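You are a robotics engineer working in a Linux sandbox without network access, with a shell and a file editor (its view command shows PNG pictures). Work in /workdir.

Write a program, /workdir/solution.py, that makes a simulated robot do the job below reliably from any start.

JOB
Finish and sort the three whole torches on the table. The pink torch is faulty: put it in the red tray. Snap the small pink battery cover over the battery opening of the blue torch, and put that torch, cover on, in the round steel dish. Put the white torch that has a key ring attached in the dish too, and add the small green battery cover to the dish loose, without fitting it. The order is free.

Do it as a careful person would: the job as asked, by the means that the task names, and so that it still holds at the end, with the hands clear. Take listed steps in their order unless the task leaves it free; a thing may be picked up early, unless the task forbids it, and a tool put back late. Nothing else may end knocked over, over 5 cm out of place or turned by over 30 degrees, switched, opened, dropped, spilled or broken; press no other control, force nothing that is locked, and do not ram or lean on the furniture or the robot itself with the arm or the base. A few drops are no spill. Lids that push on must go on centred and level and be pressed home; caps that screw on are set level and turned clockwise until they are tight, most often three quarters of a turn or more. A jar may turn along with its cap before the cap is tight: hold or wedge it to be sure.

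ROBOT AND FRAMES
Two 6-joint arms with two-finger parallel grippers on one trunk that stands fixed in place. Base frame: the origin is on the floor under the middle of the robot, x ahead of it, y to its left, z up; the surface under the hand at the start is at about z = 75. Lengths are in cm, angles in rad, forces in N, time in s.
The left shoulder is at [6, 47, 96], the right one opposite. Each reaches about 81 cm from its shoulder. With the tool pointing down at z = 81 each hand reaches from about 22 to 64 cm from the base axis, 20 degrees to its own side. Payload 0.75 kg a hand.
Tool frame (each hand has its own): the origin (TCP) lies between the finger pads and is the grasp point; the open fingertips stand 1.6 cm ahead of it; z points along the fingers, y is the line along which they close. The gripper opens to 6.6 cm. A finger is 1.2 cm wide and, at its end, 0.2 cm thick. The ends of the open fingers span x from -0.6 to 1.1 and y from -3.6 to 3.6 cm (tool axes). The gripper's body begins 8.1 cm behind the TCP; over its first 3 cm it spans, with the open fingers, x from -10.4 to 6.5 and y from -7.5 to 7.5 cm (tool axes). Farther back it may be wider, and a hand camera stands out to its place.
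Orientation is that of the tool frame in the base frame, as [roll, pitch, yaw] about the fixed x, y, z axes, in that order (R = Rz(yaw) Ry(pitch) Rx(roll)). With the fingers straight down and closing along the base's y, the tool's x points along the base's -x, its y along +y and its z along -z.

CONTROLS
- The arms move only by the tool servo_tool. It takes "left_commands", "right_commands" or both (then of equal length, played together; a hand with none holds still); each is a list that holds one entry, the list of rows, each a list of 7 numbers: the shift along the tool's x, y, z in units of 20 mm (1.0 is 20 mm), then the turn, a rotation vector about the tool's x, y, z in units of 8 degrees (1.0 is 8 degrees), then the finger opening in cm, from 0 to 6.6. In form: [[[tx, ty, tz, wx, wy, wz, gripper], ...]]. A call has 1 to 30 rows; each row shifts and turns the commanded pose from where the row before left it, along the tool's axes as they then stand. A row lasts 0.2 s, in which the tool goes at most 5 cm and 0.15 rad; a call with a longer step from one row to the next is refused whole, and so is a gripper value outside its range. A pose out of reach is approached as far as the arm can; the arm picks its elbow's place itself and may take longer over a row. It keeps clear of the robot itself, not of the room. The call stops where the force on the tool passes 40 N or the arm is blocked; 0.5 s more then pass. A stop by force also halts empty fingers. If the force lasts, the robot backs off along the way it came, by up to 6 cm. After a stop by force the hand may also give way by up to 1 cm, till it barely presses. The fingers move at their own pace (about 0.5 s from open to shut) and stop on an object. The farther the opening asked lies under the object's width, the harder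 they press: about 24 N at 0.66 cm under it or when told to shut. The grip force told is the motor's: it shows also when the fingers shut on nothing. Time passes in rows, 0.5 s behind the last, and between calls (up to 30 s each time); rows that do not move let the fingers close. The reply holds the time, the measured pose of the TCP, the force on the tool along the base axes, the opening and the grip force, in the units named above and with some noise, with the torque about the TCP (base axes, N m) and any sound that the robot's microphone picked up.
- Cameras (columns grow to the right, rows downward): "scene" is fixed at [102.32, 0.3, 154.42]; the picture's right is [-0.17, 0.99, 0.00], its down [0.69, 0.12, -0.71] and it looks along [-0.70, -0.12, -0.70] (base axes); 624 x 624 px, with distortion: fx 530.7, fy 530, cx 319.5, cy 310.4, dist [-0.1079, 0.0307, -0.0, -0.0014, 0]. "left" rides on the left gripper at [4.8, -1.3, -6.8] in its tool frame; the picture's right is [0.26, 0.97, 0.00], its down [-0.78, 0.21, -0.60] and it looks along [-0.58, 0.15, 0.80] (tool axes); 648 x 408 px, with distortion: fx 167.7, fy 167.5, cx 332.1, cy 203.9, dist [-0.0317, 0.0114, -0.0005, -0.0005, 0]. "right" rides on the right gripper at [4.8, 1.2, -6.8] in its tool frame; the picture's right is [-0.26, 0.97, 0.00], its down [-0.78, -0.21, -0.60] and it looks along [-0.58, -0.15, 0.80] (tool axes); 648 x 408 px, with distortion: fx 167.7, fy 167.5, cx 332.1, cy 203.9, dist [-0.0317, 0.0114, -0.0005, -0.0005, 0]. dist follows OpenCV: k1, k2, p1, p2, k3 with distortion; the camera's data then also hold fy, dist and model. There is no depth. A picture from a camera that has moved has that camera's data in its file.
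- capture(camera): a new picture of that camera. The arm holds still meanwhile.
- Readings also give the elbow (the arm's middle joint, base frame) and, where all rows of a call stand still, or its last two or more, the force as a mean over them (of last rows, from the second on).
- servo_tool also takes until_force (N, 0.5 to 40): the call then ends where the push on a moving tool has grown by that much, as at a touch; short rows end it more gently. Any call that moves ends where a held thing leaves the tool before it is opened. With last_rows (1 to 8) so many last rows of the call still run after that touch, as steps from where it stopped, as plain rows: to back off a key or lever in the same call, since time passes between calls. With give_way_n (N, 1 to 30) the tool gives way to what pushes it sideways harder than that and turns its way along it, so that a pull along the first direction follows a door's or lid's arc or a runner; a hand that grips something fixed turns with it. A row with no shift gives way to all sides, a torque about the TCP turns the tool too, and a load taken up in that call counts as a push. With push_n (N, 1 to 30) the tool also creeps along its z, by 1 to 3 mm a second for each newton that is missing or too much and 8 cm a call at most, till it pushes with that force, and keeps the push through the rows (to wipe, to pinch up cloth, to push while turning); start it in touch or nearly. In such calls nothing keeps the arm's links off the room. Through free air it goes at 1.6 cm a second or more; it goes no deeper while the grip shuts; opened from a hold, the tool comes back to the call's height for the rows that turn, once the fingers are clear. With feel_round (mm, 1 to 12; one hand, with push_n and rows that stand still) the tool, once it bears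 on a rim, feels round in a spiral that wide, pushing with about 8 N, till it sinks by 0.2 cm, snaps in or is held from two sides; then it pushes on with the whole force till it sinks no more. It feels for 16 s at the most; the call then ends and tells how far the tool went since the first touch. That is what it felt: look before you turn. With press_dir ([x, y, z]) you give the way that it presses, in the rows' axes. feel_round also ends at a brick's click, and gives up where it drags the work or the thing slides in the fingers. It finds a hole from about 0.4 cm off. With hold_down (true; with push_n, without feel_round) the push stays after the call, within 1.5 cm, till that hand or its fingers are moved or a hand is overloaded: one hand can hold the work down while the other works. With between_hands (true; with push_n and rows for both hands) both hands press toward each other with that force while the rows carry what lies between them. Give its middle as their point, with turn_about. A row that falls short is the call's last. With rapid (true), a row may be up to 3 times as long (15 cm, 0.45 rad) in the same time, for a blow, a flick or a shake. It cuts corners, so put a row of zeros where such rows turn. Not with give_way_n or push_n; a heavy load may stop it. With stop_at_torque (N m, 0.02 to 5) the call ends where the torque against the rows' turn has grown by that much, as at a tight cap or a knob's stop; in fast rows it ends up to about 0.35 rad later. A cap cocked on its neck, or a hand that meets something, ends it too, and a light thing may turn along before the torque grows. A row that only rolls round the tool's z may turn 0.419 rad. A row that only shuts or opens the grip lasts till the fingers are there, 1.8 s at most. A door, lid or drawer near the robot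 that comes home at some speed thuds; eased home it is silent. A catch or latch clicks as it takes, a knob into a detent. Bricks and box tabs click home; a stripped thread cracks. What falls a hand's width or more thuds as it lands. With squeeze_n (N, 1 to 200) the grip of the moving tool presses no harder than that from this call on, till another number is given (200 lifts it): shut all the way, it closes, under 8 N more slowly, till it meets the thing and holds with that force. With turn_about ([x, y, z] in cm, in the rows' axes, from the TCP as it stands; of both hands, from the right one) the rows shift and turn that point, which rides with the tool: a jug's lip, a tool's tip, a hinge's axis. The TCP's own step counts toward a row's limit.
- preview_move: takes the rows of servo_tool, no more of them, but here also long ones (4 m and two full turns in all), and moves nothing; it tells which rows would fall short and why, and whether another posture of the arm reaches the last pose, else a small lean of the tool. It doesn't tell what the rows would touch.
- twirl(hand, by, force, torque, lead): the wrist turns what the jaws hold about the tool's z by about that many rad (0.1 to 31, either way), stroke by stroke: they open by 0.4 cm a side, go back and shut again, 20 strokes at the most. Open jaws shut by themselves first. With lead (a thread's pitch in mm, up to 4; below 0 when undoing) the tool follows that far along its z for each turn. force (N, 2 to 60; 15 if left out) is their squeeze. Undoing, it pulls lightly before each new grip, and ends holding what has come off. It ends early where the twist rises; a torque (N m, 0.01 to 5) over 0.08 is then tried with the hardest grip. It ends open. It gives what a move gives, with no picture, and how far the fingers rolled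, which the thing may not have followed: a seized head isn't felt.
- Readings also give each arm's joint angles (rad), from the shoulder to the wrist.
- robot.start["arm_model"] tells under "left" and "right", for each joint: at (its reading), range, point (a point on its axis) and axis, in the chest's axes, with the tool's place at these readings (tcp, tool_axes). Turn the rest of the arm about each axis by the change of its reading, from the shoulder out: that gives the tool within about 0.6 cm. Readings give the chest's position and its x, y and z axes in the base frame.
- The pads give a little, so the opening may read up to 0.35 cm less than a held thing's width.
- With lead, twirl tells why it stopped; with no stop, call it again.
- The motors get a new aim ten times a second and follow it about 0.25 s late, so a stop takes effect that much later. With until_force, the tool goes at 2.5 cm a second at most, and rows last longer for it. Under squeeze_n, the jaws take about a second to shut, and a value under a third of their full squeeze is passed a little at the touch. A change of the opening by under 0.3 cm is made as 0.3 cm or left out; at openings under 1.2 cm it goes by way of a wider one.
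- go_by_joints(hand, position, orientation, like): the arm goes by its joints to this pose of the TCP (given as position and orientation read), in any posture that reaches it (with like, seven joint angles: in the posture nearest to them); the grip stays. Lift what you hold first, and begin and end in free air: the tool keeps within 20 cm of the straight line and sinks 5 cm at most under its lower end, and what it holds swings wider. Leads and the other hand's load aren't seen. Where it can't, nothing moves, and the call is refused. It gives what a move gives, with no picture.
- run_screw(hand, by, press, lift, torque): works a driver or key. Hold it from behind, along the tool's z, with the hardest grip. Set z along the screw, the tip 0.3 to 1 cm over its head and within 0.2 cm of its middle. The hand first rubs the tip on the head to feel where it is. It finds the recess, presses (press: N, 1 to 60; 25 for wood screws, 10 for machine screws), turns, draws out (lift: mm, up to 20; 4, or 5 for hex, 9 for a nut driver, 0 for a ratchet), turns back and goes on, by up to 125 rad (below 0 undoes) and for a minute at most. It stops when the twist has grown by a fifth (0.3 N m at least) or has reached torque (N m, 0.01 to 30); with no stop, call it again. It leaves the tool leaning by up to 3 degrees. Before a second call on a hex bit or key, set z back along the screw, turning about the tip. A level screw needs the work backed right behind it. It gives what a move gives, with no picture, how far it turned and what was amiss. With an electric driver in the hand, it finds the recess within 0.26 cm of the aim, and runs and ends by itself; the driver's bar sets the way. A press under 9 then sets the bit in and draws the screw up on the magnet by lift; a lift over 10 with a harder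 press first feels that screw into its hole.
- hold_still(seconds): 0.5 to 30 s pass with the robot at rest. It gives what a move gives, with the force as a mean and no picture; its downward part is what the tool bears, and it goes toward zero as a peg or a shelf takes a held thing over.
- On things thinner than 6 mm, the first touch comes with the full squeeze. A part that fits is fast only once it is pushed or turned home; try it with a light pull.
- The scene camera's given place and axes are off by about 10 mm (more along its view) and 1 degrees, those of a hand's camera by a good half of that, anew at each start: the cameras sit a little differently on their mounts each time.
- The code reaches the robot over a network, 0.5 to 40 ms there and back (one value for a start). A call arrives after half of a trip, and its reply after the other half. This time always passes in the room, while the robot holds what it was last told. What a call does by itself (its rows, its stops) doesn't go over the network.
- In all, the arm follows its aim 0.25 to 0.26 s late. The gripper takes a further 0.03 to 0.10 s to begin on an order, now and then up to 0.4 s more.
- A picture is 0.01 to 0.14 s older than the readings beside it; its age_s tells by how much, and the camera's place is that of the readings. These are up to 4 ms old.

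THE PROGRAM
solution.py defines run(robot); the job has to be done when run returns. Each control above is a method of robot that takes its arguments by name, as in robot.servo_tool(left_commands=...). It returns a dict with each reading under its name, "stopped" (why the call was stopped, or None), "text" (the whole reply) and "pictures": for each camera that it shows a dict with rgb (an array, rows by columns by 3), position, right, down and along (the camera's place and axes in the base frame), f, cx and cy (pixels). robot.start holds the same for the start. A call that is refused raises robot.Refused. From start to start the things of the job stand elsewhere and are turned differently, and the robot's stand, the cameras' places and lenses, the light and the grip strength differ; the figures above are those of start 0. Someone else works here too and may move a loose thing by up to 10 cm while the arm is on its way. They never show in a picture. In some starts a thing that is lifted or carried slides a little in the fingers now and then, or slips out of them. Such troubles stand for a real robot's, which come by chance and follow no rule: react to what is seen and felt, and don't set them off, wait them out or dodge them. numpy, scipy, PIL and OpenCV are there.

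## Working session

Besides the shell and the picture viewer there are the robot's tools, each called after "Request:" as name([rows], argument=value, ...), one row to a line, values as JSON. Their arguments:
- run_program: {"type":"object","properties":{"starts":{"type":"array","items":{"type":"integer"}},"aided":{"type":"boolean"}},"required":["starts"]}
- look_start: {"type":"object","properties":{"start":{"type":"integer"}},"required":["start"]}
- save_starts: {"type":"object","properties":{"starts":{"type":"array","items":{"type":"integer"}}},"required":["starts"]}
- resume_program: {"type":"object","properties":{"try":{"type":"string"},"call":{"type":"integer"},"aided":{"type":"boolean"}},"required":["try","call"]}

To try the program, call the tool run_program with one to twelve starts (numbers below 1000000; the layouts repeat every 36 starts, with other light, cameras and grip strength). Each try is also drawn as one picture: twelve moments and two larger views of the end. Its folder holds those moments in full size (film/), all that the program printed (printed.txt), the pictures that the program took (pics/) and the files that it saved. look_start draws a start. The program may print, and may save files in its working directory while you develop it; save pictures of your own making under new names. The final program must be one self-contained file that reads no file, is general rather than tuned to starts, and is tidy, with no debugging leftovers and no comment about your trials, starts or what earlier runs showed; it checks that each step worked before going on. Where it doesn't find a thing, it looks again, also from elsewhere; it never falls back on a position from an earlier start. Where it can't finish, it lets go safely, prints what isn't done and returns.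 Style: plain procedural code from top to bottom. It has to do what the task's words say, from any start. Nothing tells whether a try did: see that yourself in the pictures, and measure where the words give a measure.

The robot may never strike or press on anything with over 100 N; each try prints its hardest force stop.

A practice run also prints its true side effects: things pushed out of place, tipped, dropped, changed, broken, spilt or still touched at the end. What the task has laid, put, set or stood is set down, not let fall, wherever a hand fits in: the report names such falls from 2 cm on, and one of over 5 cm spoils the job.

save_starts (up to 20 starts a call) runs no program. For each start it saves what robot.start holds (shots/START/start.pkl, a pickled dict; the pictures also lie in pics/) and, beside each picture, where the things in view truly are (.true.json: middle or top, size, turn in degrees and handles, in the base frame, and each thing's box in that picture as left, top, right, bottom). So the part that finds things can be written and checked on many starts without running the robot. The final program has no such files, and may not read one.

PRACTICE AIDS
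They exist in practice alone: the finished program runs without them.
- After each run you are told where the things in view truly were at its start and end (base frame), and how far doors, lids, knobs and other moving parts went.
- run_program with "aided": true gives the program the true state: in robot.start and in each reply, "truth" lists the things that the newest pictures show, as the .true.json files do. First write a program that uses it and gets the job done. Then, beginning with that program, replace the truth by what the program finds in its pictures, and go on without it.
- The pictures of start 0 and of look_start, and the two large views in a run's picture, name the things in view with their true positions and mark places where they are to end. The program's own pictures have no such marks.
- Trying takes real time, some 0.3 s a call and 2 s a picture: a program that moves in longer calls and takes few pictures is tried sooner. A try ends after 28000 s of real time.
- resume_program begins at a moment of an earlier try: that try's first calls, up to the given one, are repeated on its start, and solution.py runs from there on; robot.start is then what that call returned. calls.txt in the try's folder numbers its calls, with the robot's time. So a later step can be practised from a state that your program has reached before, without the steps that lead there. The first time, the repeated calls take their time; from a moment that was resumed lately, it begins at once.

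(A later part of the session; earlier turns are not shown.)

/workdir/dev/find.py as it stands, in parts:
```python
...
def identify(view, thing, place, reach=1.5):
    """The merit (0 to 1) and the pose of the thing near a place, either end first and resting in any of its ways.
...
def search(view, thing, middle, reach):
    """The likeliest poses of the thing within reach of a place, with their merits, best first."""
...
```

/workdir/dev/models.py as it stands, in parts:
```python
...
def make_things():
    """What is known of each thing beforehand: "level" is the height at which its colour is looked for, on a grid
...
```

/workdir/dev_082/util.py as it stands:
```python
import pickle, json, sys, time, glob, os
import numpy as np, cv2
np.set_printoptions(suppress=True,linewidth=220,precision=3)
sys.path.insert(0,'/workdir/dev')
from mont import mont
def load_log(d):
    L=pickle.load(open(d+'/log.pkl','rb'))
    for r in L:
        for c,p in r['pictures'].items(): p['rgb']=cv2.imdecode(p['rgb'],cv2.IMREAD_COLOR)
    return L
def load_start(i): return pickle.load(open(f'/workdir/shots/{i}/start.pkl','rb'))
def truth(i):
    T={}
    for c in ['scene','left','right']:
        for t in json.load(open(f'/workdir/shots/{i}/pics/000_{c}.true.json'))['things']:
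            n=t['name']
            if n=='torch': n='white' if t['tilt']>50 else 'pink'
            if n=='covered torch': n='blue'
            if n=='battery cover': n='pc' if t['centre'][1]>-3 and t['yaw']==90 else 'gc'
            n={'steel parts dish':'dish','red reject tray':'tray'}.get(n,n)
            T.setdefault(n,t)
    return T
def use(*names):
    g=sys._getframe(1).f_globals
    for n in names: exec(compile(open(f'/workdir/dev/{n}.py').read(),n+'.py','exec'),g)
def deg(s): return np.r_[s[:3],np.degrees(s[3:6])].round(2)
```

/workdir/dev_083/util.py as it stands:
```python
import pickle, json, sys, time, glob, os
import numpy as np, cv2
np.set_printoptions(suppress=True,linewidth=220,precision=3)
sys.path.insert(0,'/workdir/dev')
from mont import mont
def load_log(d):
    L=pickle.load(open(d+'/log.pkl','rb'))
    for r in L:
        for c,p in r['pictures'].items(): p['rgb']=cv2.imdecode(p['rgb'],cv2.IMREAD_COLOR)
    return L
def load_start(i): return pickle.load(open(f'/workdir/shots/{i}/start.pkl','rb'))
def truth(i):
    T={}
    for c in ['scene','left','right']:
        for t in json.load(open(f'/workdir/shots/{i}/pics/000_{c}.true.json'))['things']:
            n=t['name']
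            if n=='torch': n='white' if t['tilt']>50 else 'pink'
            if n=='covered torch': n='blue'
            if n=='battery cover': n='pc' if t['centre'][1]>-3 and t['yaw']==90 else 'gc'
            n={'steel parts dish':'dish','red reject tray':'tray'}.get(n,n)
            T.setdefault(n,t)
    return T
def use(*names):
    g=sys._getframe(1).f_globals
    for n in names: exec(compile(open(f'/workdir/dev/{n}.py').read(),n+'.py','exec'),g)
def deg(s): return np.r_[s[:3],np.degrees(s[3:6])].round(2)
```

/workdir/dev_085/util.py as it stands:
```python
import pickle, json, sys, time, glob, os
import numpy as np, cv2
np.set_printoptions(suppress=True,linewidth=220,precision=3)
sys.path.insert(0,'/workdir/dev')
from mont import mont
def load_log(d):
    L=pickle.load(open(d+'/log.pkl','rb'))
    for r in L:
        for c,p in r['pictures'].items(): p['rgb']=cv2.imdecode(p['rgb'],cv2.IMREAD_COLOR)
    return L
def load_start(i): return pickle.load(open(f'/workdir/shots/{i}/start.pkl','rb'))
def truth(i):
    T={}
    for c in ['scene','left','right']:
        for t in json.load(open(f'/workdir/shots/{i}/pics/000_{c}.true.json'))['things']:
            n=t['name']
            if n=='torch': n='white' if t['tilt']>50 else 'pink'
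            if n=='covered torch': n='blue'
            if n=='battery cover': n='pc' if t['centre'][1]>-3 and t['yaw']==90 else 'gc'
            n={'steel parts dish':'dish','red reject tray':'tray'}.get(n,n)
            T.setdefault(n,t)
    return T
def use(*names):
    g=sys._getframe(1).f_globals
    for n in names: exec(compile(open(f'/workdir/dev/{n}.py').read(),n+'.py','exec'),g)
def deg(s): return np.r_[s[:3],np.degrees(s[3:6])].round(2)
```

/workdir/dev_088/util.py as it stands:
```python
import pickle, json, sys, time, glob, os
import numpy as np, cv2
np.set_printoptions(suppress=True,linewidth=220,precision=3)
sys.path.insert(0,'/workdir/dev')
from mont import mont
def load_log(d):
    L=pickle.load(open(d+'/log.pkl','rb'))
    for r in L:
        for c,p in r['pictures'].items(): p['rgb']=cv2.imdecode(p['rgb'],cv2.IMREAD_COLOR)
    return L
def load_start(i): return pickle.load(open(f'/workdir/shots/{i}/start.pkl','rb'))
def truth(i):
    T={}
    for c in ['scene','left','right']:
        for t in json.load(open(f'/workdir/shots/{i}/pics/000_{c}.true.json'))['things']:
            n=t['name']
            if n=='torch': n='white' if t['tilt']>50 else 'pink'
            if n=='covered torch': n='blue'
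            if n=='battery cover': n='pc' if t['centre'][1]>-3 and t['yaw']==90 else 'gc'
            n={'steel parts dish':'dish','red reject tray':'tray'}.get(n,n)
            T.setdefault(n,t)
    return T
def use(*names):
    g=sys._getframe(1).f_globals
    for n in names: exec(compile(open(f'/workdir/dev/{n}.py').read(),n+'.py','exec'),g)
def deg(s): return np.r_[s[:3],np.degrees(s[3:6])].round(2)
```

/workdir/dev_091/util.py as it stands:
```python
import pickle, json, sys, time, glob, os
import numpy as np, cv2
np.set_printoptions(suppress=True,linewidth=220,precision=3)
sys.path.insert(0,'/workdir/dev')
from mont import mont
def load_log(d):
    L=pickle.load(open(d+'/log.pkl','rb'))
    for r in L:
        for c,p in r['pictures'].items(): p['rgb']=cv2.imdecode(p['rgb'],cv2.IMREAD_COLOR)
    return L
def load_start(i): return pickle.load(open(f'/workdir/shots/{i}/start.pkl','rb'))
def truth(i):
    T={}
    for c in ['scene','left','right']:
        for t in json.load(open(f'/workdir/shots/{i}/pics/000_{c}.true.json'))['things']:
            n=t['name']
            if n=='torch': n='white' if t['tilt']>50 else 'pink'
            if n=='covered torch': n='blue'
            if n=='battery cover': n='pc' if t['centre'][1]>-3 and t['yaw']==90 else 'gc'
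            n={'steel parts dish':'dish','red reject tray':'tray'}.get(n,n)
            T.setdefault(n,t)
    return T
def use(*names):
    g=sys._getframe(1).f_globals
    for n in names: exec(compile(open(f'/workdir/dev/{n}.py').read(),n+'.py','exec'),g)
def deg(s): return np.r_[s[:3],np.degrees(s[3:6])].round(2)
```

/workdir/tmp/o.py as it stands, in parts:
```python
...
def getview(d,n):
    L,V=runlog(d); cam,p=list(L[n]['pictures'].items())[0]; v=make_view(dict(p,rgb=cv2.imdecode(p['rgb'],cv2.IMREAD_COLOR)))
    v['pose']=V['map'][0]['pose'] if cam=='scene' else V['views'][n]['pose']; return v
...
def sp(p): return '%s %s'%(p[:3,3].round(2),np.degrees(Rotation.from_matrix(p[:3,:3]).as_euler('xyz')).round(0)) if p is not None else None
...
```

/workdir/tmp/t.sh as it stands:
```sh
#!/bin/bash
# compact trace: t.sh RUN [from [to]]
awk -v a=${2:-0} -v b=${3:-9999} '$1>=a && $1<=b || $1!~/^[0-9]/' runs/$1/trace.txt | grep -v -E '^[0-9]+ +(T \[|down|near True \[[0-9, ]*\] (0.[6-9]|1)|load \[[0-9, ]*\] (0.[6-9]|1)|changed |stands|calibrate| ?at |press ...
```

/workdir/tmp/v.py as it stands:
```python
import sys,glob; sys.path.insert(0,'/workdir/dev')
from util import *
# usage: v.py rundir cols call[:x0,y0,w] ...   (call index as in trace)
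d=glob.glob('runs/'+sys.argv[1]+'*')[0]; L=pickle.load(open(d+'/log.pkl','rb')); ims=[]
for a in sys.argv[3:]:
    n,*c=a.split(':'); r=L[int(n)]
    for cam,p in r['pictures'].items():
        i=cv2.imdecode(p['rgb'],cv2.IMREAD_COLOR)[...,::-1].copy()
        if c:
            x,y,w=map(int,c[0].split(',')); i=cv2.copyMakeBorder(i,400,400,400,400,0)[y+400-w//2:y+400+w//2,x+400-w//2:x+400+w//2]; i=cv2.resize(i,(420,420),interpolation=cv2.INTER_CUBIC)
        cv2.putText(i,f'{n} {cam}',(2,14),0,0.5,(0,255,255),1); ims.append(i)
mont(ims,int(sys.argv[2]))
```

```bash
cd /workdir; cat dev/plan.py dev/models.py
```

```text
# ---------------------------------------------------------------- planning grips and places
# A grip style is (bearing, pitch, roll, place): the way from the thing's +x in which the hand's camera lies, the
# lean of the fingers toward the thing's +x and toward its +y (all in degrees), and the x at which they take it.

BY_THE_HEAD = [(bearing, pitch, side * roll, place + 0.005 * abs(pitch))       # clear of the torch's button
               for bearing, place in ((0, 2.4), (180, 2.2)) for pitch in (0, 15, -15, 30, -30)
               for side, roll in [(1, 0), *product((1, -1), (8, 15, 21, 26, 30, 34, 38, 42))]]
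BY_THE_EDGES = [*product((0, 180), (0, 12, -12, 24, -24), [0], [-0.2])]
FROM_TAIL = [(0, 40, 0, -1.1)]                   # leaves the battery opening free for the other hand
FROM_SQUARE_END = [(180, -24, 0, -0.2)]          # faces that grip
UPENDING = [*product([0], (24, 32, 40, 83), [0], [-1.1])]  # grips in which a torch can be stood on its lens
OVERTURNING = [(180, -40, 0, 0.6), (0, 40, 0, -0.6)]       # grips in which a cover can be stood on end
HOVER = 9.0                                      # how far back the hand looks before it takes a thing
LIFT = 5.0                                       # how far the hand has to be able to rise with its load
FLOOR = 0.4                                      # height of the vessels' floors
OUT_OF_REACH = 100.0                             # the cost of a pose that can't be had
MIDDLE = np.array([32.0, -2.0])                  # both arms reach here with ease
TRUNK_EDGE = np.array([17.5, 83.3])              # x and z of the upper front edge of the robot's trunk
COLUMN = 11.0                                    # radius of the column under a shoulder
GUARDED = [(x * (1 + 0.25 * back), y * (4.9 + 0.17 * back), -back)     # what the robot keeps free round the fingers
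           for back, x, y in product((1, 3, 5, 7), (-1, 1), (-1, 1))]


def hand_points(opening):
    """Points on the fingers and on the gripper's body, in the tool frame."""
    fingers = [(x, side * (opening / 2 + y), TIP - back) for back in np.arange(0, 9.7, 0.6) for side in (-1, 1)
               for x in np.linspace(-0.5 - min(0.35 * back, 2), 0.5 + 0.17 * back, 3)
               for y in (0, min(0.2 + 0.45 * back, 3))]
    rail = [(x, y, -8.1) for x in (-4, -2, 0, 2.5) for y in np.linspace(-7.5, 7.5, 11)]
    housing = [(x, y, -8.1) for x in np.linspace(-10.4, 6.5, 13) for y in np.linspace(-3, 3, 5)]
    housing += [(-10.4, y, z) for z in (-9.5, -11) for y in np.linspace(-3, 3, 5)]
    return np.array(fingers + rail + housing)


def rest_of(thing, pose):
    """The way of resting that comes nearest to a pose; for a torch on its lens, standing."""
    if thing["flat"]:
        return HOLLOW_UP if is_hollow_up(pose) else DOME_UP
    return STANDING if is_on_lens(pose) else max(thing["rests"], key=lambda rest: rest[2, :3] @ pose[2, :3])


def make_grip(thing, pose, style):
    """The tool's pose in the thing's frame for a grip style, with the thing's width and the opening to come with."""
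    rest = rest_of(thing, pose)
    bearing, pitch, roll = np.radians(style[:3])
    facing = turn([roll, 0, 0]) @ hand(np.zeros(3), bearing + np.pi, [pitch, 0])[:3, :3]
    tool = frame(carry(rest, [style[3], 0, 0.12]), facing)
    skin = carry(inv(tool) @ rest, thing["shape"]["skin"])
    width = np.ptp(skin[np.abs(skin[:, 0]) < 0.8, 1])
    opening = width + 1.4 - abs(roll)
    tool = backed(tool, 0.7)
    lowest = carry(tool, [(x, y * (opening / 2 + 0.2), TIP) for x in (-0.5, 0.5) for y in (-1, 1)])[:, 2].min()
    tool = backed(tool, max((0 if thing["flat"] else 0.25 - 0.4 * abs(roll)) - lowest, 0) / -tool[2, 2])
    return {"tool": inv(rest) @ tool, "width": width, "opening": opening, "rest": rest, "style": style,
            "cost": 1.5 * pitch ** 2 + 10 * roll ** 2}


def is_within(thing, vessel):
    """Whether a thing is known to be over a vessel's floor, give or take less than half its width."""
    if thing["pose"] is None or vessel["pose"] is None:
        return False
    spot = carry(inv(vessel["pose"]), thing["pose"][:3, 3])[:2]
    return cv2.pointPolygonTest(vessel["shape"]["floor"], spot.tolist(), True) > -0.15 * thing["length"]


def obstacles(world, besides, target=None):
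    """A search tree over the known things and the hands that hold one, besides one thing.
    A vessel counts as filled to its rim unless it is the target or has that thing in it."""
    clouds = [np.zeros((1, 3))]
    for thing in world["things"].values():
        if thing["pose"] is not None and thing is not besides:
            clouds.append(carry(thing["pose"], thing["shape"]["skin"]))
            if "mouth" in thing["shape"] and thing is not target and not is_within(besides, thing):
                clouds.append(carry(thing["pose"], thing["shape"]["mouth"]))
    for arm in world["arms"]:
        if arm["load"] and arm["load"]["thing"] is not besides:
            clouds.append(carry(tool_pose(arm), hand_points(arm["opening"])))
    return cKDTree(np.vstack(clouds))


def crowding(tree, points, margin):
    """The cost of points that come within a margin of the obstacles; the closest one counts most."""
    closeness = np.maximum(1 - tree.query(points, distance_upper_bound=margin)[0] / margin, 0)
    return float((closeness ** 2).sum() + 12 * closeness.max() ** 3)


def pose_cost(arm, pose, points, tree):
    """How awkward a tool pose is: far out, crowded, near the robot's own body, or with the gripper's body over
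    the table's outskirts."""
    body = carry(pose, points)
    guarded = np.vstack([body, carry(pose, GUARDED)])
    off_robot = min(np.linalg.norm(np.maximum(guarded[:, ::2] - TRUNK_EDGE, 0), axis=1).min(),
                    np.linalg.norm(guarded[:, :2] - shoulder(arm), axis=1).min() - COLUMN)
    if stretch(arm, pose) > 0.985 or off_robot < 0.4 or body[points[:, 2] < -2, 2].min() < TABLE + 0.8:
        return OUT_OF_REACH
    outlying = np.linalg.norm(carry(pose, [-10, 0, -8])[:2] - MIDDLE) - np.linalg.norm(pose[:2, 3] - MIDDLE)
    return ((max(stretch(arm, pose) - 0.89, 0) / 0.06) ** 2 + 2 * max(2.7 - off_robot, 0) ** 2
            + 0.02 * (outlying + 16) + crowding(tree, body, 1.0))


def cheapest(options):
    """Of (cost, pairs of an arm and a tool pose, anything) the cheapest whose poses the joints can take, or None."""
    for option in sorted((option for option in options if option[0] < OUT_OF_REACH), key=lambda option: option[0]):
        if all(joints_for(arm, pose) is not None for arm, pose in option[1]):
            return option
    return None


def approach(arm, tool, points, tree):
    """The cost of taking a thing with the tool at a pose, and the poses that the arm needs for it."""
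    cost = 0
    for back in (0, HOVER / 2, HOVER):
        cost = max(cost, pose_cost(arm, backed(tool, back), points, tree)) if cost < OUT_OF_REACH else cost
    return cost, [(arm, tool), (arm, backed(tool, HOVER)), (arm, raised(tool, LIFT))]


def best_grip(arm, thing, styles, tree):
    """The cost of the best of these styles for taking a thing, and that grip. A fumble counts against a style."""
    options = []
    for style in UPENDING if styles is BY_THE_HEAD and is_on_lens(thing["pose"]) else styles:
        grip = make_grip(thing, thing["pose"], style)
        cost, needs = approach(arm, thing["pose"] @ grip["tool"], hand_points(grip["opening"]), tree)
        options.append((cost + grip["cost"] + 2.5 * thing["fumbles"].count((arm["side"], style)), needs, grip))
    best = cheapest(options)
    return (best[0], best[2]) if best else (OUT_OF_REACH, None)


def table_places(world, thing, rest, yaws=ALL_ROUND[::2], next_step=lambda pose, tree: (0, [])):
    """Options for a thing's pose on free spots in front of the robot; next_step tells the cost of what is to
    follow there, and the tool poses that it needs."""
    tree, places = obstacles(world, thing), []
    for spot in level_grid((28, -20), (7, 17), 2.0, TABLE).reshape(-1, 3):
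        room = tree.query(spot + [0, 0, 2])[0]
        for yaw in yaws if room > 0.5 * thing["length"] + 1.2 else ():
            pose = on_table(*spot[:2], yaw) @ rest
            cost, needs = next_step(pose, tree)
            places.append((cost + 0.04 * np.linalg.norm(spot[:2] - MIDDLE) + 0.2 * max(7 - room, 0), needs, pose))
    return [place for place in places if place[0] < OUT_OF_REACH]


def places_to_take(world, thing, rest, arm, style):
    """Options for a thing's pose at which an arm can then take it in a style, even if it turns a little."""
    grip = make_grip(thing, rest, style)
    points = hand_points(grip["opening"] + 1)

    def taking(pose, tree):
        costs, needs = zip(*(approach(arm, nudged(pose, [0, 0, 0, 0, 0, swing]) @ grip["tool"], points, tree)
                             for swing in (0, -0.4, 0.4)))
        return max(costs), sum(needs, [])

    return table_places(world, thing, rest, ALL_ROUND, taking)


def place_on_table(world, arm, places):
    """The one of these places at which the arm best sets its load down, or None."""
    load = arm["load"]
    tree, points, options = obstacles(world, load["thing"]), hand_points(arm["opening"] + 2), []
    for cost, needs, pose in places:
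        tool = pose @ inv(load["pose"])
        own_cost, own_needs = approach(arm, tool, points, tree)
        turning = np.linalg.norm(gap(tool_pose(arm), tool)[3:])
        options.append((cost + own_cost + 0.1 * turning, own_needs + needs, pose))
    best = cheapest(options)
    return best[2] if best else None


def place_in_vessel(world, arm, vessel, aside):
    """The tool pose for setting the load down in a vessel, pointing away from the arm and `aside` (cm) of the
    middle, or None where the arm doesn't reach it."""
    load = arm["load"]
    tree, points, options = obstacles(world, load["thing"], vessel), hand_points(arm["opening"] + 0.6), []
    middle = vessel["pose"][:2, 3]
    outward = middle - shoulder(arm)
    outward /= np.linalg.norm(outward)
    across = np.array([-outward[1], outward[0]])
    yaw, lean = yaw_and_lean(load["rest"] @ load["tool"])
    for swing in ALL_ROUND:
        for kept, extra in ((1, 0), (0.65, 0), (0.3, 0), (0.3, 0.15), (0.3, 0.3), (0, 0), (0, 0.45)):
            tool = hand(np.zeros(3), yaw + swing, kept * turn([0, 0, swing])[:2, :2] @ lean + extra * outward)
            pose = tool @ load["pose"]
            height = TABLE + FLOOR + 0.2 - lowest_point(load, tool)
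            fall = height + pose[2, 3] - TABLE - FLOOR - load["thing"]["level"]
            turning = abs(wrapped(yaw + swing - yaw_and_lean(tool_pose(arm))[0]))
            astray = 3 * (pose[:2, 0] @ across) ** 2 + 0.15 * turning + 1.5 * max(fall - 0.4, 0) ** 2
            for step in ((0, 0), (0.8, 0), (-0.8, 0), (0, 0.6), (0, -0.6)) if astray < 6 else ():
                spot = middle + step[0] * outward + (aside + step[1]) * across
                tool = frame([*(spot - pose[:2, 3]), height], tool[:3, :3])
                cost = pose_cost(arm, tool, points, tree) + astray + 0.3 * np.linalg.norm(step)
                cost += 0.3 * crowding(tree, carry(tool @ load["pose"], load["thing"]["shape"]["skin"]), 0.5)
                options.append((cost, [(arm, tool), (arm, raised(tool, LIFT))], tool))
    best = cheapest(options)
    return best[2] if best else None


# ---------------------------------------------------------------- the things

# Cross-sections (x, half width, bottom, top) in cm. A torch's x runs from its tail to its lens and its z
# through the battery opening; a cover's x runs from its round end, with the screw hole, to its square end.
TORCH_SECTIONS = [(-3.15, 0.1, -0.18, 0.19), (-3.0, 0.5, -0.66, 0.83), (-2.6, 0.84, -1.16, 1.33),
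                  (-2.0, 1.07, -1.44, 1.64), (-1.2, 1.18, -1.52, 1.76), (-0.4, 1.17, -1.54, 1.74),
                  (0.3, 1.06, -1.35, 1.5), (0.8, 1.03, -1.0, 1.21), (1.3, 1.145, -1.0, 1.27),
                  (2.2, 1.3, -1.11, 1.37), (3.15, 1.3, -1.3, 1.44)]
COVER_SECTIONS = [(-1.8, 0.03, 0.01, 0.07), (-1.7, 0.33, -0.03, 0.2), (-1.4, 0.52, -0.04, 0.25),
                  (-0.8, 0.62, -0.1, 0.36), (0.0, 0.635, -0.1, 0.38), (1.0, 0.615, -0.08, 0.35),
                  (1.65, 0.57, -0.04, 0.29), (1.8, 0.35, -0.04, 0.23)]
OPENING = [(-1.777, 0.414, 1.53), (-0.169, 0.414, 1.53), (-0.169, -0.414, 1.53), (-1.777, -0.414, 1.53)]
TORCH = make_shape(TORCH_SECTIONS, 2.25)
OPEN_TORCH = make_shape(TORCH_SECTIONS, 2.25, OPENING)
COVER = make_shape(COVER_SECTIONS, 2.6)
COVER_TOP = 0.38
SEAT = frame([-1.02, 0, 1.6])                                   # the fitted cover in the torch's frame
UPSIDE_DOWN = frame([0, 0, 0.2], turn([np.pi, 0, 0]))           # a torch rolled over in its own frame


def on_table(x, y, yaw):
    return frame([x, y, TABLE], turn([0, 0, yaw]))


def heading(pose):
    return np.arctan2(pose[1, 0], pose[0, 0])


def is_on_lens(pose):
    return pose[2, 0] < -0.7


def is_lying(pose):
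    return abs(pose[2, 1]) > 0.7


def is_hollow_up(pose):
    return pose[2, 2] < 0


# Images in which a thing stands out from what is round it.

def bright_blue(view):
    return view["rgb"][..., 2].astype(np.float32)


def blueness(view):
    red, _, blue = view["rgb"].astype(np.float32).transpose(2, 0, 1)
    return blue + 1.5 * np.maximum(blue - red, 0)


def pinkness(view):
    return view["rgb"].astype(np.float32) @ np.float32([1.5, -3, 1.5])


def greenness(view):
    return view["rgb"].astype(np.float32) @ np.float32([-1, 2, -1])


def redness(view):
    return view["rgb"].astype(np.float32) @ np.float32([1, -1, 0])


def circle(radius, z):
    return [(radius * np.cos(angle), radius * np.sin(angle), z) for angle in np.arange(36) * np.pi / 18]


def oblong(length, width, z):
    return [(x * length / 2, y * width / 2, z) for x, y in ((1, 1), (-1, 1), (-1, -1), (1, -1))]


DISH = make_vessel(circle(5.95, 3.3), circle(4.55, 0.1), 0.4)
TRAY = make_vessel(oblong(11.7, 13.7, 3.4), oblong(10, 12, 0), 1.0)

# Ways of resting on the table.
STANDING = frame([0, 0, 1.5], turn([0, np.radians(7), 0]))      # a torch on its narrow side, opening up
LYING = [frame([0, 0, 1.2], turn([roll, 0, 0])) for roll in (1.7, -1.7)]
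ON_LENS = frame([0, 0, 3.15], turn([0, np.pi / 2, 0]))
DOME_UP, HOLLOW_UP = np.eye(4), frame([0, 0, 0.53], turn([np.pi, 0, 0]))
TIPPING = [frame([0, 0, 2.0], turn([0, pitch, 0]) @ HOLLOW_UP[:3, :3]) for pitch in (-1.8, 1.8)]     # past upright
ALL_ROUND = np.radians(np.arange(0, 360, 15))


def make_things():
    """What is known of each thing beforehand: "level" is the height at which its colour is looked for, on a grid
    of that "cell" size, "merit" the least score of a clear sighting, and "carry" the height at which its lowest
    point is carried: low for what slips easily, high over a dangling key ring. Its pose is None until it is seen."""
    torch = {"shape": TORCH, "rests": [STANDING, *LYING], "yaws": ALL_ROUND, "length": 6.3, "level": 1.4, "cell": 0.22,
             "image": bright_blue, "flat": False, "merit": 0.71, "squeeze": 200, "carry": 5.5}
    cover = {"shape": COVER, "rests": [DOME_UP], "yaws": ALL_ROUND, "length": 3.6, "level": 0.2, "cell": 0.16,
             "image": bright_blue, "flat": True, "merit": 0.74, "squeeze": 5, "carry": 4.7}
    vessel = {"rests": [np.eye(4)], "level": 3.3, "cell": 0.3, "merit": 0.66, "doubted": None}
    things = {"dish": {**vessel, "shape": DISH, "colour": "pale", "yaws": ALL_ROUND[:1], "length": 13,
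                       "image": bright_blue, "rim share": 0.3},
              "tray": {**vessel, "shape": TRAY, "colour": "red", "yaws": ALL_ROUND[:12], "length": 17,
                       "image": redness, "rim share": 0.47},
              "pink torch": dict(torch, colour="pink"),
              "white torch": dict(torch, colour="white", merit=0.78, carry=7.7),
              "blue torch": dict(torch, colour="blue", shape=OPEN_TORCH, image=blueness,
                                 rests=[STANDING, *LYING, ON_LENS]),
              "pink cover": dict(cover, colour="pink"), "green cover": dict(cover, colour="green", image=greenness)}
    return {name: dict(thing, name=name, pose=None, origin=None, vessel=None, misses=[], fumbles=[])
            for name, thing in things.items()}
```

```bash
cd /workdir; python tmp/v.py 091_start2046 3 59 62 64 47 49 71; grep -n "" runs/091_start2046/calls.txt | sed -n '56,75p' | cut -c1-160
```

```text
56:56 136.0 s servo_tool
57:57 139.3 s servo_tool
58:58 143.3 s servo_tool
59:59 143.3 s capture
60:60 146.3 s capture
61:61 152.4 s servo_tool
62:62 152.5 s capture
63:63 158.6 s servo_tool
64:64 158.6 s capture
65:65 162.3 s servo_tool
66:66 162.4 s capture
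67:67 168.7 s servo_tool
68:68 168.7 s capture
69:69 170.3 s capture
70:70 175.7 s servo_tool
71:71 175.8 s capture
72:72 183.7 s servo_tool
73:73 185.6 s servo_tool
74:74 189.4 s servo_tool
75:75 189.4 s capture
```

View /workdir/tmp/m.png

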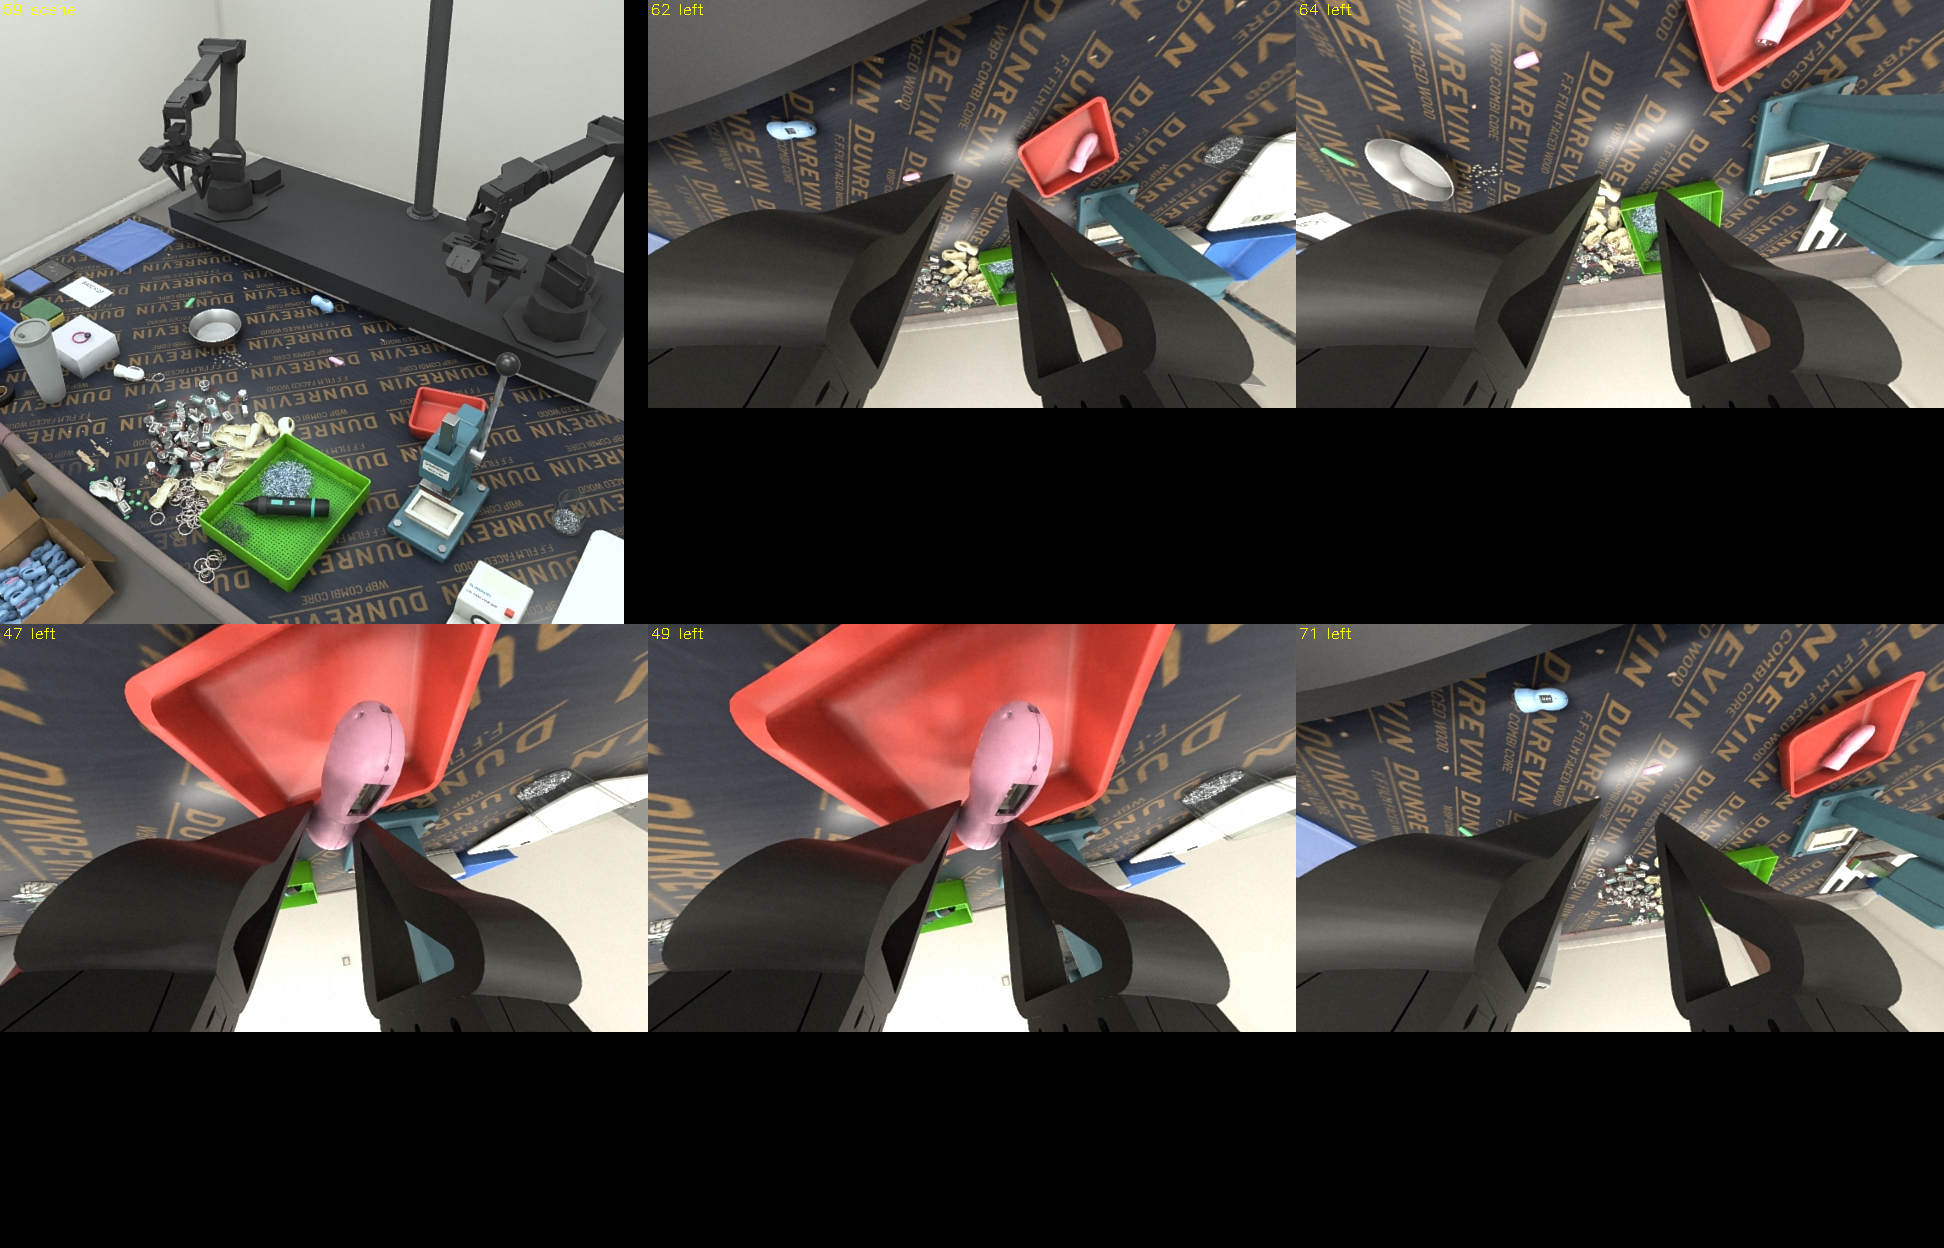

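```bash
cd /workdir; cat tmp/o.py; cat tmp/sub.py; cat dev/spy.py
```

```text
import sys,re,glob; sys.path.insert(0,'/workdir/dev')
from util import *
use('geo','kin','arm','reg','fing','shape','models','col','find','see','plan','act','job')
def trace(*a): pass
_c={}
def runlog(d):
    if d not in _c:
        _c.clear(); _c[d]=(pickle.load(open(f'/workdir/runs/{d}/log.pkl','rb')),pickle.load(open(f'/workdir/runs/{d}/views.pkl','rb')))
    return _c[d]
def getview(d,n):
    L,V=runlog(d); cam,p=list(L[n]['pictures'].items())[0]; v=make_view(dict(p,rgb=cv2.imdecode(p['rgb'],cv2.IMREAD_COLOR)))
    v['pose']=V['map'][0]['pose'] if cam=='scene' else V['views'][n]['pose']; return v
def parse(l):
    x=list(map(float,re.findall(r'-?[\d.]+',l[l.index('<'):l.index('>')]))); return frame(x[:3],Rotation.from_euler('xyz',x[3:],degrees=True).as_matrix())
def crop(v,img,pt,w=60,size=300,poses=(),shape=None):
    c=project(v,np.array(pt,float)); s=size/w
    M=np.float32([[s,0,size/2-s*c[0]],[0,s,size/2-s*c[1]]])
    if img.ndim==2: img=cv2.cvtColor(np.uint8(np.clip(img,0,255)),cv2.COLOR_GRAY2BGR)
    else: img=np.ascontiguousarray(img[...,::-1])
    o=cv2.warpAffine(img,M,(size,size),flags=cv2.INTER_CUBIC)
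    for q,col in zip(poses,((0,255,255),(0,0,255),(0,255,0))):
        for p in project(v,carry(q,outline(shape,q,v)[:,:3])): cv2.circle(o,tuple(np.int32(M@[*p,1])),1,col,-1)
    return o
def sp(p): return '%s %s'%(p[:3,3].round(2),np.degrees(Rotation.from_matrix(p[:3,:3]).as_euler('xyz')).round(0)) if p is not None else None
import warnings; warnings.filterwarnings("ignore",message="Gimbal")
def sub(f,a,b,n=1):
    s=open('/workdir/dev/'+f).read(); assert s.count(a)>=1,(f,a); open('/workdir/dev/'+f,'w').write(s.replace(a,b) if n==0 else s.replace(a,b,n))


# ---- development only
import pickle, time, os, traceback
np.set_printoptions(suppress=True,linewidth=220,precision=2)
LOG=[]; OUT=open('trace.txt','w'); QUIET=[0]
def fmt(a):
    if isinstance(a,tuple): return ' '.join(map(fmt,a))
    if isinstance(a,np.ndarray) and a.shape==(4,4): return '<%s %s>'%(a[:3,3],np.degrees(Rotation.from_matrix(a[:3,:3]).as_euler('xyz')).round(0))
    if isinstance(a,np.ndarray) and a.shape==(6,): return str(np.r_[a[:3],np.degrees(a[3:]).round(1)])
    return str(a)
def trace(*a): print(len(LOG)-1,*map(fmt,a),file=OUT,flush=True)
def log(tag,r,**extra):
    d={k:v for k,v in r.items() if k not in('pictures',)}
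    d['pictures']={c:{k:(cv2.imencode('.png',v)[1] if k=='rgb' else v) for k,v in p.items()} for c,p in r.get('pictures',{}).items()}
    d['tag']=tag; d.update(extra); LOG.append(d)
def unlog(d):
    r={k:v for k,v in d.items() if k not in('tag','args')}
    r['pictures']={c:{k:(cv2.imdecode(v,cv2.IMREAD_COLOR) if k=='rgb' else v) for k,v in p.items()} for c,p in d['pictures'].items()}
    return r
class Spy:
    def __init__(s,robot):
        s.robot=robot; s.start=robot.start; s.Refused=robot.Refused; s.old=[]
        if robot.start['clock']>0.5 and 'FRESH' not in globals():
            d,n=open('/workdir/dev/replay.txt').read().split(); s.old=pickle.load(open(f'/workdir/runs/{d}/log.pkl','rb'))[:int(n)+1]; s.start=unlog(s.old[0])
        log('start',s.start)
    def __getattr__(s,name):
        def f(**k):
            if len(LOG)<len(s.old):
                d=s.old[len(LOG)]; r=unlog(d)
                if d['tag']!=name or repr(d['args'])!=repr(k): trace('MISMATCH',name,d['tag'])
                if d['tag']!=name: raise RuntimeError('replay')
            else: r=getattr(s.robot,name)(**k)
            log(name,r,args=k)
            ex=[l for l in r['text'].split('\n') if not l.startswith(('left_','right_','chest','clock','left joints','right joints','taken','stops so far'))]
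            if ex: trace('!!',' | '.join(ex)[:200])
            if r.get('truth') and name=='capture' and k['camera']!='scene':
                p=np.array(r['pictures'][k['camera']]['position'][:2])
                t=[(t['name'][:3],*t['centre'],t['yaw'],t['tilt']) for t in r['truth'] if t['name'] in('covered torch','torch','battery cover') and np.linalg.norm(p-t['centre'][:2])<11]
                if t: trace('      T',t)
            return r
        return f
VIEWS={}; WORLD=[]
_look,_survey,_run=look,survey,run
def look(world,arm):
    v=_look(world,arm); VIEWS[len(LOG)-1]=dict(pose=v['pose'],mount=arm['mount'],located=v['located'],load=arm['load'] and arm['load']['pose']); return v
def survey(world):
    _survey(world); WORLD.append(world); trace('map',len(world['map']))
def run(robot):
    t=time.time()
    try: _run(Spy(robot))
    except Done:
        try: after(WORLD[0])
        except Exception: traceback.print_exc(); traceback.print_exc(file=OUT)
    except Exception: traceback.print_exc(); traceback.print_exc(file=OUT)
    trace('real time',round(time.time()-t))
    pickle.dump(LOG,open('log.pkl','wb'))
    pickle.dump(dict(views=VIEWS,map=[{k:w[k] for k in('rgb','lens','dist','pose','given')} for w in WORLD[0]['map']] if WORLD else None),open('views.pkl','wb'))
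class Done(Exception): pass
def save(world,name):
    rb=world['robot']; world['robot']=None
    for a in world['arms']: a['robot']=None
    w=dict(world,**{v:{k:world[v][k] for k in('rgb','lens','dist','pose','given','fixed')} for v in('view','first view')},things={k:dict({f:t[f] for f in('pose','misses','origin','fumbles') if f in t},vessel=t['vessel'] and t['vessel']['name']) for k,t in world['things'].items()},arms=[dict(a,load=a['load'] and dict(a['load'],thing=a['load']['thing']['name'])) for a in world['arms']],map=[{k:w[k] for k in('rgb','lens','dist','pose','given')} for w in world['map']])
    pickle.dump(w,open(name+'.pkl','wb')); world['robot']=rb
    for a in world['arms']: a['robot']=rb
    trace('STATE',name) if not name.startswith('after') else None
def restore(robot,path):
    w=pickle.load(open('/workdir/runs/'+path+'.pkl','rb')); w['robot']=robot; T=make_things()
    for k,t in T.items(): t.update(w['things'][k])
    w['things']=T
    for t in T.values(): t['vessel']=t['vessel'] and T[t['vessel']]
    for a in w['arms']:
        a['robot']=robot
        if a['load']: a['load']['thing']=T[a['load']['thing']]
    WORLD.append(w); return w
SKIP=()
def after(world): pass
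import warnings; warnings.filterwarnings("ignore",message="Gimbal")
```

```bash
cd /workdir; W=260 tmp/t.sh 091_start2054 95 440 | cut -c1-260 | head -130
```

```text
110   sight dish 0.86 <[ 50.16 -17.28  75.  ] [ -1.   0. -13.]>
110   sight white torch 0.56 <[ 51.75 -18.57  76.5 ] [  -0.    8. -171.]>
110 SORTED white torch True True
110 reach pink cover 0.2 0.2
113 confirm pink cover 0.88 [201] <[35.34  9.76 75.  ] [ 0. -0. 90.]>
113 pick left pink cover (0, 0, 0, -0.2) 1.27
119  hollow 0.034
120 reach pink cover 0.8 0.2
125 confirm blue torch 0.2 [163] <[33.85  1.61 78.15] [-66.  87. 139.]>
128   sight blue torch 0.73 <[34.56  2.03 78.15] [-69.  88. 147.]>
131 confirm blue torch 0.37 [225] <[33.38  1.29 78.15] [-73.  87. 145.]>
134   sight blue torch 0.74 <[34.56  2.03 78.15] [-67.  88. 150.]>
138   sight blue torch 0.73 <[32.94  1.01 76.49] [-1.  6. 35.]> 0.62 [66.84 20.41]
145   sight blue torch 0.81 <[32.94  0.98 76.49] [-1.  7. 34.]>
158   sight blue torch 0.85 <[32.9   1.04 76.5 ] [ 1.  7. 35.]>
161   sight blue torch 0.73 <[34.56  2.04 78.15] [-70.  88. 147.]>
161 SORTED blue torch False False
161 reach pink cover 0.2 0.2
164 confirm pink cover 0.92 [204] <[35.34  9.77 75.  ] [ 0. -0. 90.]>
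164 pick left pink cover (0, 0, 0, -0.2) 1.27
170  hollow 0.022
171 reach pink cover 0.8 0.2
176 confirm blue torch 0.23 [119] <[35.64  2.93 78.15] [-69.  87. 140.]>
179   sight blue torch 0.74 <[34.55  2.03 78.15] [-70.  88. 146.]>
182 confirm blue torch 0.33 [231] <[33.39  1.3  78.15] [-68.  87. 146.]>
185   sight blue torch 0.72 <[32.89  1.01 76.5 ] [ 0.  7. 35.]>
189   sight blue torch 0.74 <[32.93  0.98 76.49] [-0.  7. 35.]> 0.64 [65.05 20.76]
196   sight blue torch 0.8 <[32.96  1.02 76.49] [-1.  6. 34.]>
209   sight blue torch 0.86 <[32.9   1.03 76.5 ] [ 1.  7. 35.]>
212   sight blue torch 0.73 <[32.9   1.01 76.5 ] [ 0.  7. 35.]>
212 SORTED blue torch False False
212 reach pink cover 0.2 0.2
215 confirm pink cover 0.88 [199] <[35.34  9.78 75.  ] [ 0. -0. 90.]>
215 pick left pink cover (0, 0, 0, -0.2) 1.27
220  hollow 0.026
221 reach pink cover 0.8 0.2
221 reach blue torch 6.0 0.3
223 confirm blue torch 0.88 [203] <[32.9   1.   76.48] [-0.  7. 35.]>
223 pick left blue torch (0, 0, 0, 2.4) 2.6
231  shut 2.45 2.6 [ 0.01 -0.   -0.02  0.    0.1   0.  ]
231 set down blue torch <[32.   0.  76.5] [  0.   7. 105.]>
247   sight blue torch 0.65 <[33.1  -0.01 76.2 ] [ 97.  -0. 120.]>
251   sight blue torch 0.59 <[67.92 22.43 76.2 ] [-97.   0. -79.]>
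258   sight blue torch 0.82 <[33.41  0.08 76.2 ] [ 97.  -0. 121.]>
260 reach blue torch 0.8 0.4
263 confirm blue torch 0.86 [253] <[33.4   0.12 76.18] [ 97.   0. 121.]>
263 pick right blue torch (0, 24, 0, -1.1) 3.27
269  near True [102] 0.49 <[33.44  0.13 76.14] [ 98.   0. 122.]>
273  shut 2.94 3.27 [-0.06  0.   -0.01  0.   -0.   -0.  ]
273 set down blue torch <[34.    0.   78.15] [165.  90.   0.]>
276  load [6, 89] 0.38 [-0.08  0.    0.07  0.    0.8   6.4 ]
280  load [0, 0] 0.36 [-0.03 -0.1   0.07  0.    0.1   1.4 ]
290 confirm blue torch 0.4 [0, 78] <[34.12  0.   78.28] [133.  89. -30.]>
293   sight blue torch 0.84 <[34.12  0.07 78.15] [ -15.   89. -144.]>
293 reach blue torch 4.1 4.1
296 confirm blue torch 0.53 [203] <[34.18  0.12 78.15] [-63.  89. 169.]>
296 pick left blue torch (0, 83, 0, -1.1) 2.6
299  near True [251] 0.56 <[34.17  0.11 78.15] [-139.   89.   96.]>
304  shut 2.17 2.6 [-0.03 -0.   -0.07  0.   -0.2  -0.  ]
304 set down blue torch <[32.    2.   78.15] [75. 90.  0.]>
322 confirm blue torch 0.96 [6, 277] <[32.1   2.03 78.23] [170.  90.  96.]>
322 pick right blue torch (0, 40, 0, -1.1) 2.36
330  shut 2.14 2.36 [-0.   -0.   -0.01  0.   -0.   -0.  ]
331  window 0.63614607
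344 confirm pink cover 0.89 [130] <[35.34  9.79 75.  ] [-0. -0. 90.]>
344 pick left pink cover (180, -24, 0, -0.2) 1.27
350  hollow 0.0
354  shut 1.15 1.27 [-0.01  0.   -0.1  -0.   -0.4  -0.  ]
356 STATE ahead
397 !! stopped in row 1 (left hand): the held thing left the tool
397 lost pink cover 0.0
420 !! heard: snap
424 put in blue torch <[ 51.13 -19.52  78.82] [172. -27.  62.]>
438   sight dish 0.84 <[ 50.17 -17.27  75.  ] [ -1.   0. -13.]>
438   sight blue torch 0.56 <[ 50.96 -18.92  76.2 ] [-97.   1.  53.]>
438 SORTED blue torch True True
438 real time 775
```

```bash
cd /workdir; awk '$1>=354 && $1<=424' runs/091_start2054/trace.txt | cut -c1-200; cat > tmp/a1.py <<'E'
import sys; sys.path.insert(0,'tmp')
from o import *
T=make_things()
d='091_start2046'
for n,(x,y,lean) in zip((62,64,66,68,69,71),((30, 26, 0), (46, 22, 0), (48, 20, 0.4), (48, 4, 0.4), (46, 4, 0), (30, 6, 0))):
    v=getview(d,n)
    print(n,[(round(m,2),sp(p)) for m,p in search(v,T['pink torch'],(x+5+10*lean,y),(17,22))], [(round(m,2),sp(p)) for m,p in search(v,T['pink torch'],(37.7,38),9)])
d='091_start2054'
for n,pl in ((125,(34.56,2.03)),(131,(34.56,2.03)),(176,(34.56,2.03)),(182,(34.56,2.03)),(290,(34,0))):
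    v=getview(d,n); m,p=identify(v,T['blue torch'],pl,3.15); print(n,round(m,2),sp(p))
E
python tmp/a1.py
```

```text
354  shut 1.15 1.27 [-0.01  0.   -0.1  -0.   -0.4  -0.  ]
356  load [125] 0.91 [ 0.04 -0.02  0.02  0.   -0.1   0.  ]
356 STATE ahead
359  load [96] 0.88 [ 0.05 -0.01 -0.03 -0.    0.1  -0.  ]
360  cover 0.63 [ 0.12 -0.07  0.91  0.1  -0.2   0.1 ] [-0.02  0.15  0.91  0.1  -0.2   0.8 ]
373  cover 0.68 [ 0.09  0.03  0.52 -0.2   0.3  -0.2 ] [ 0.12 -0.    0.52 -0.2   0.3   0.6 ]
386  cover 0.76 [ 0.   -0.05  0.16 -0.   -0.    0.3 ] [ 0.18 -0.02  0.16 -0.   -0.   -1.8 ]
393  cover 0.73 [ 0.01 -0.01  0.15 -0.   -0.3   0.  ] [ 0.11 -0.    0.15 -0.   -0.2  -0.5 ]
397 !! stopped in row 1 (left hand): the held thing left the tool; the commanded pose is now the measured one
397 lost pink cover 0.0
400  cover 0.97 [0.   0.   0.15 0.   0.   0.  ] [ 0.21  0.04  0.15  0.    0.   -1.6 ]
416  press 8.3 [-0.05 -0.03  0.17] [30.55 -2.74 76.3 ]
417  press 9.0 [-0.04 -0.03  0.15] [30.55 -2.74 76.3 ]
418  press 11.5 [-0.04 -0.02  0.09] [30.55 -2.74 76.3 ]
419  press 11.2 [-0.07  0.    0.07] [30.55 -2.74 76.3 ]
420 !! heard: snap
420  press 13.0 [-0.13  0.05  0.01] [30.55 -2.74 76.3 ]
422  cover 0.5 [ 0.21  0.04  0.15  0.    0.   -1.6 ] [ 0.18  0.02  0.15 -0.    0.   -1.1 ]
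424 put in blue torch <[ 51.13 -19.52  78.82] [172. -27.  62.]>
62 [(np.float64(0.72), '[38.76 41.34 76.49] [  1.   7. -27.]')] [(np.float64(0.72), '[38.76 41.33 76.49] [  1.   7. -27.]')]
64 [] []
66 [] []
68 [] []
69 [] []
71 [] [(np.float64(0.64), '[38.82 41.82 76.2 ] [ 97.   1. -22.]')]
125 0.66 [32.93  1.04 76.49] [ 1.  7. 35.]
131 0.71 [32.93  1.04 76.48] [ 0.  7. 35.]
176 0.73 [32.93  1.06 76.5 ] [ 1.  7. 35.]
182 0.71 [32.93  1.05 76.48] [ 0.  7. 35.]
290 0.76 [34.39  0.11 78.12] [117.  89. -11.]
```

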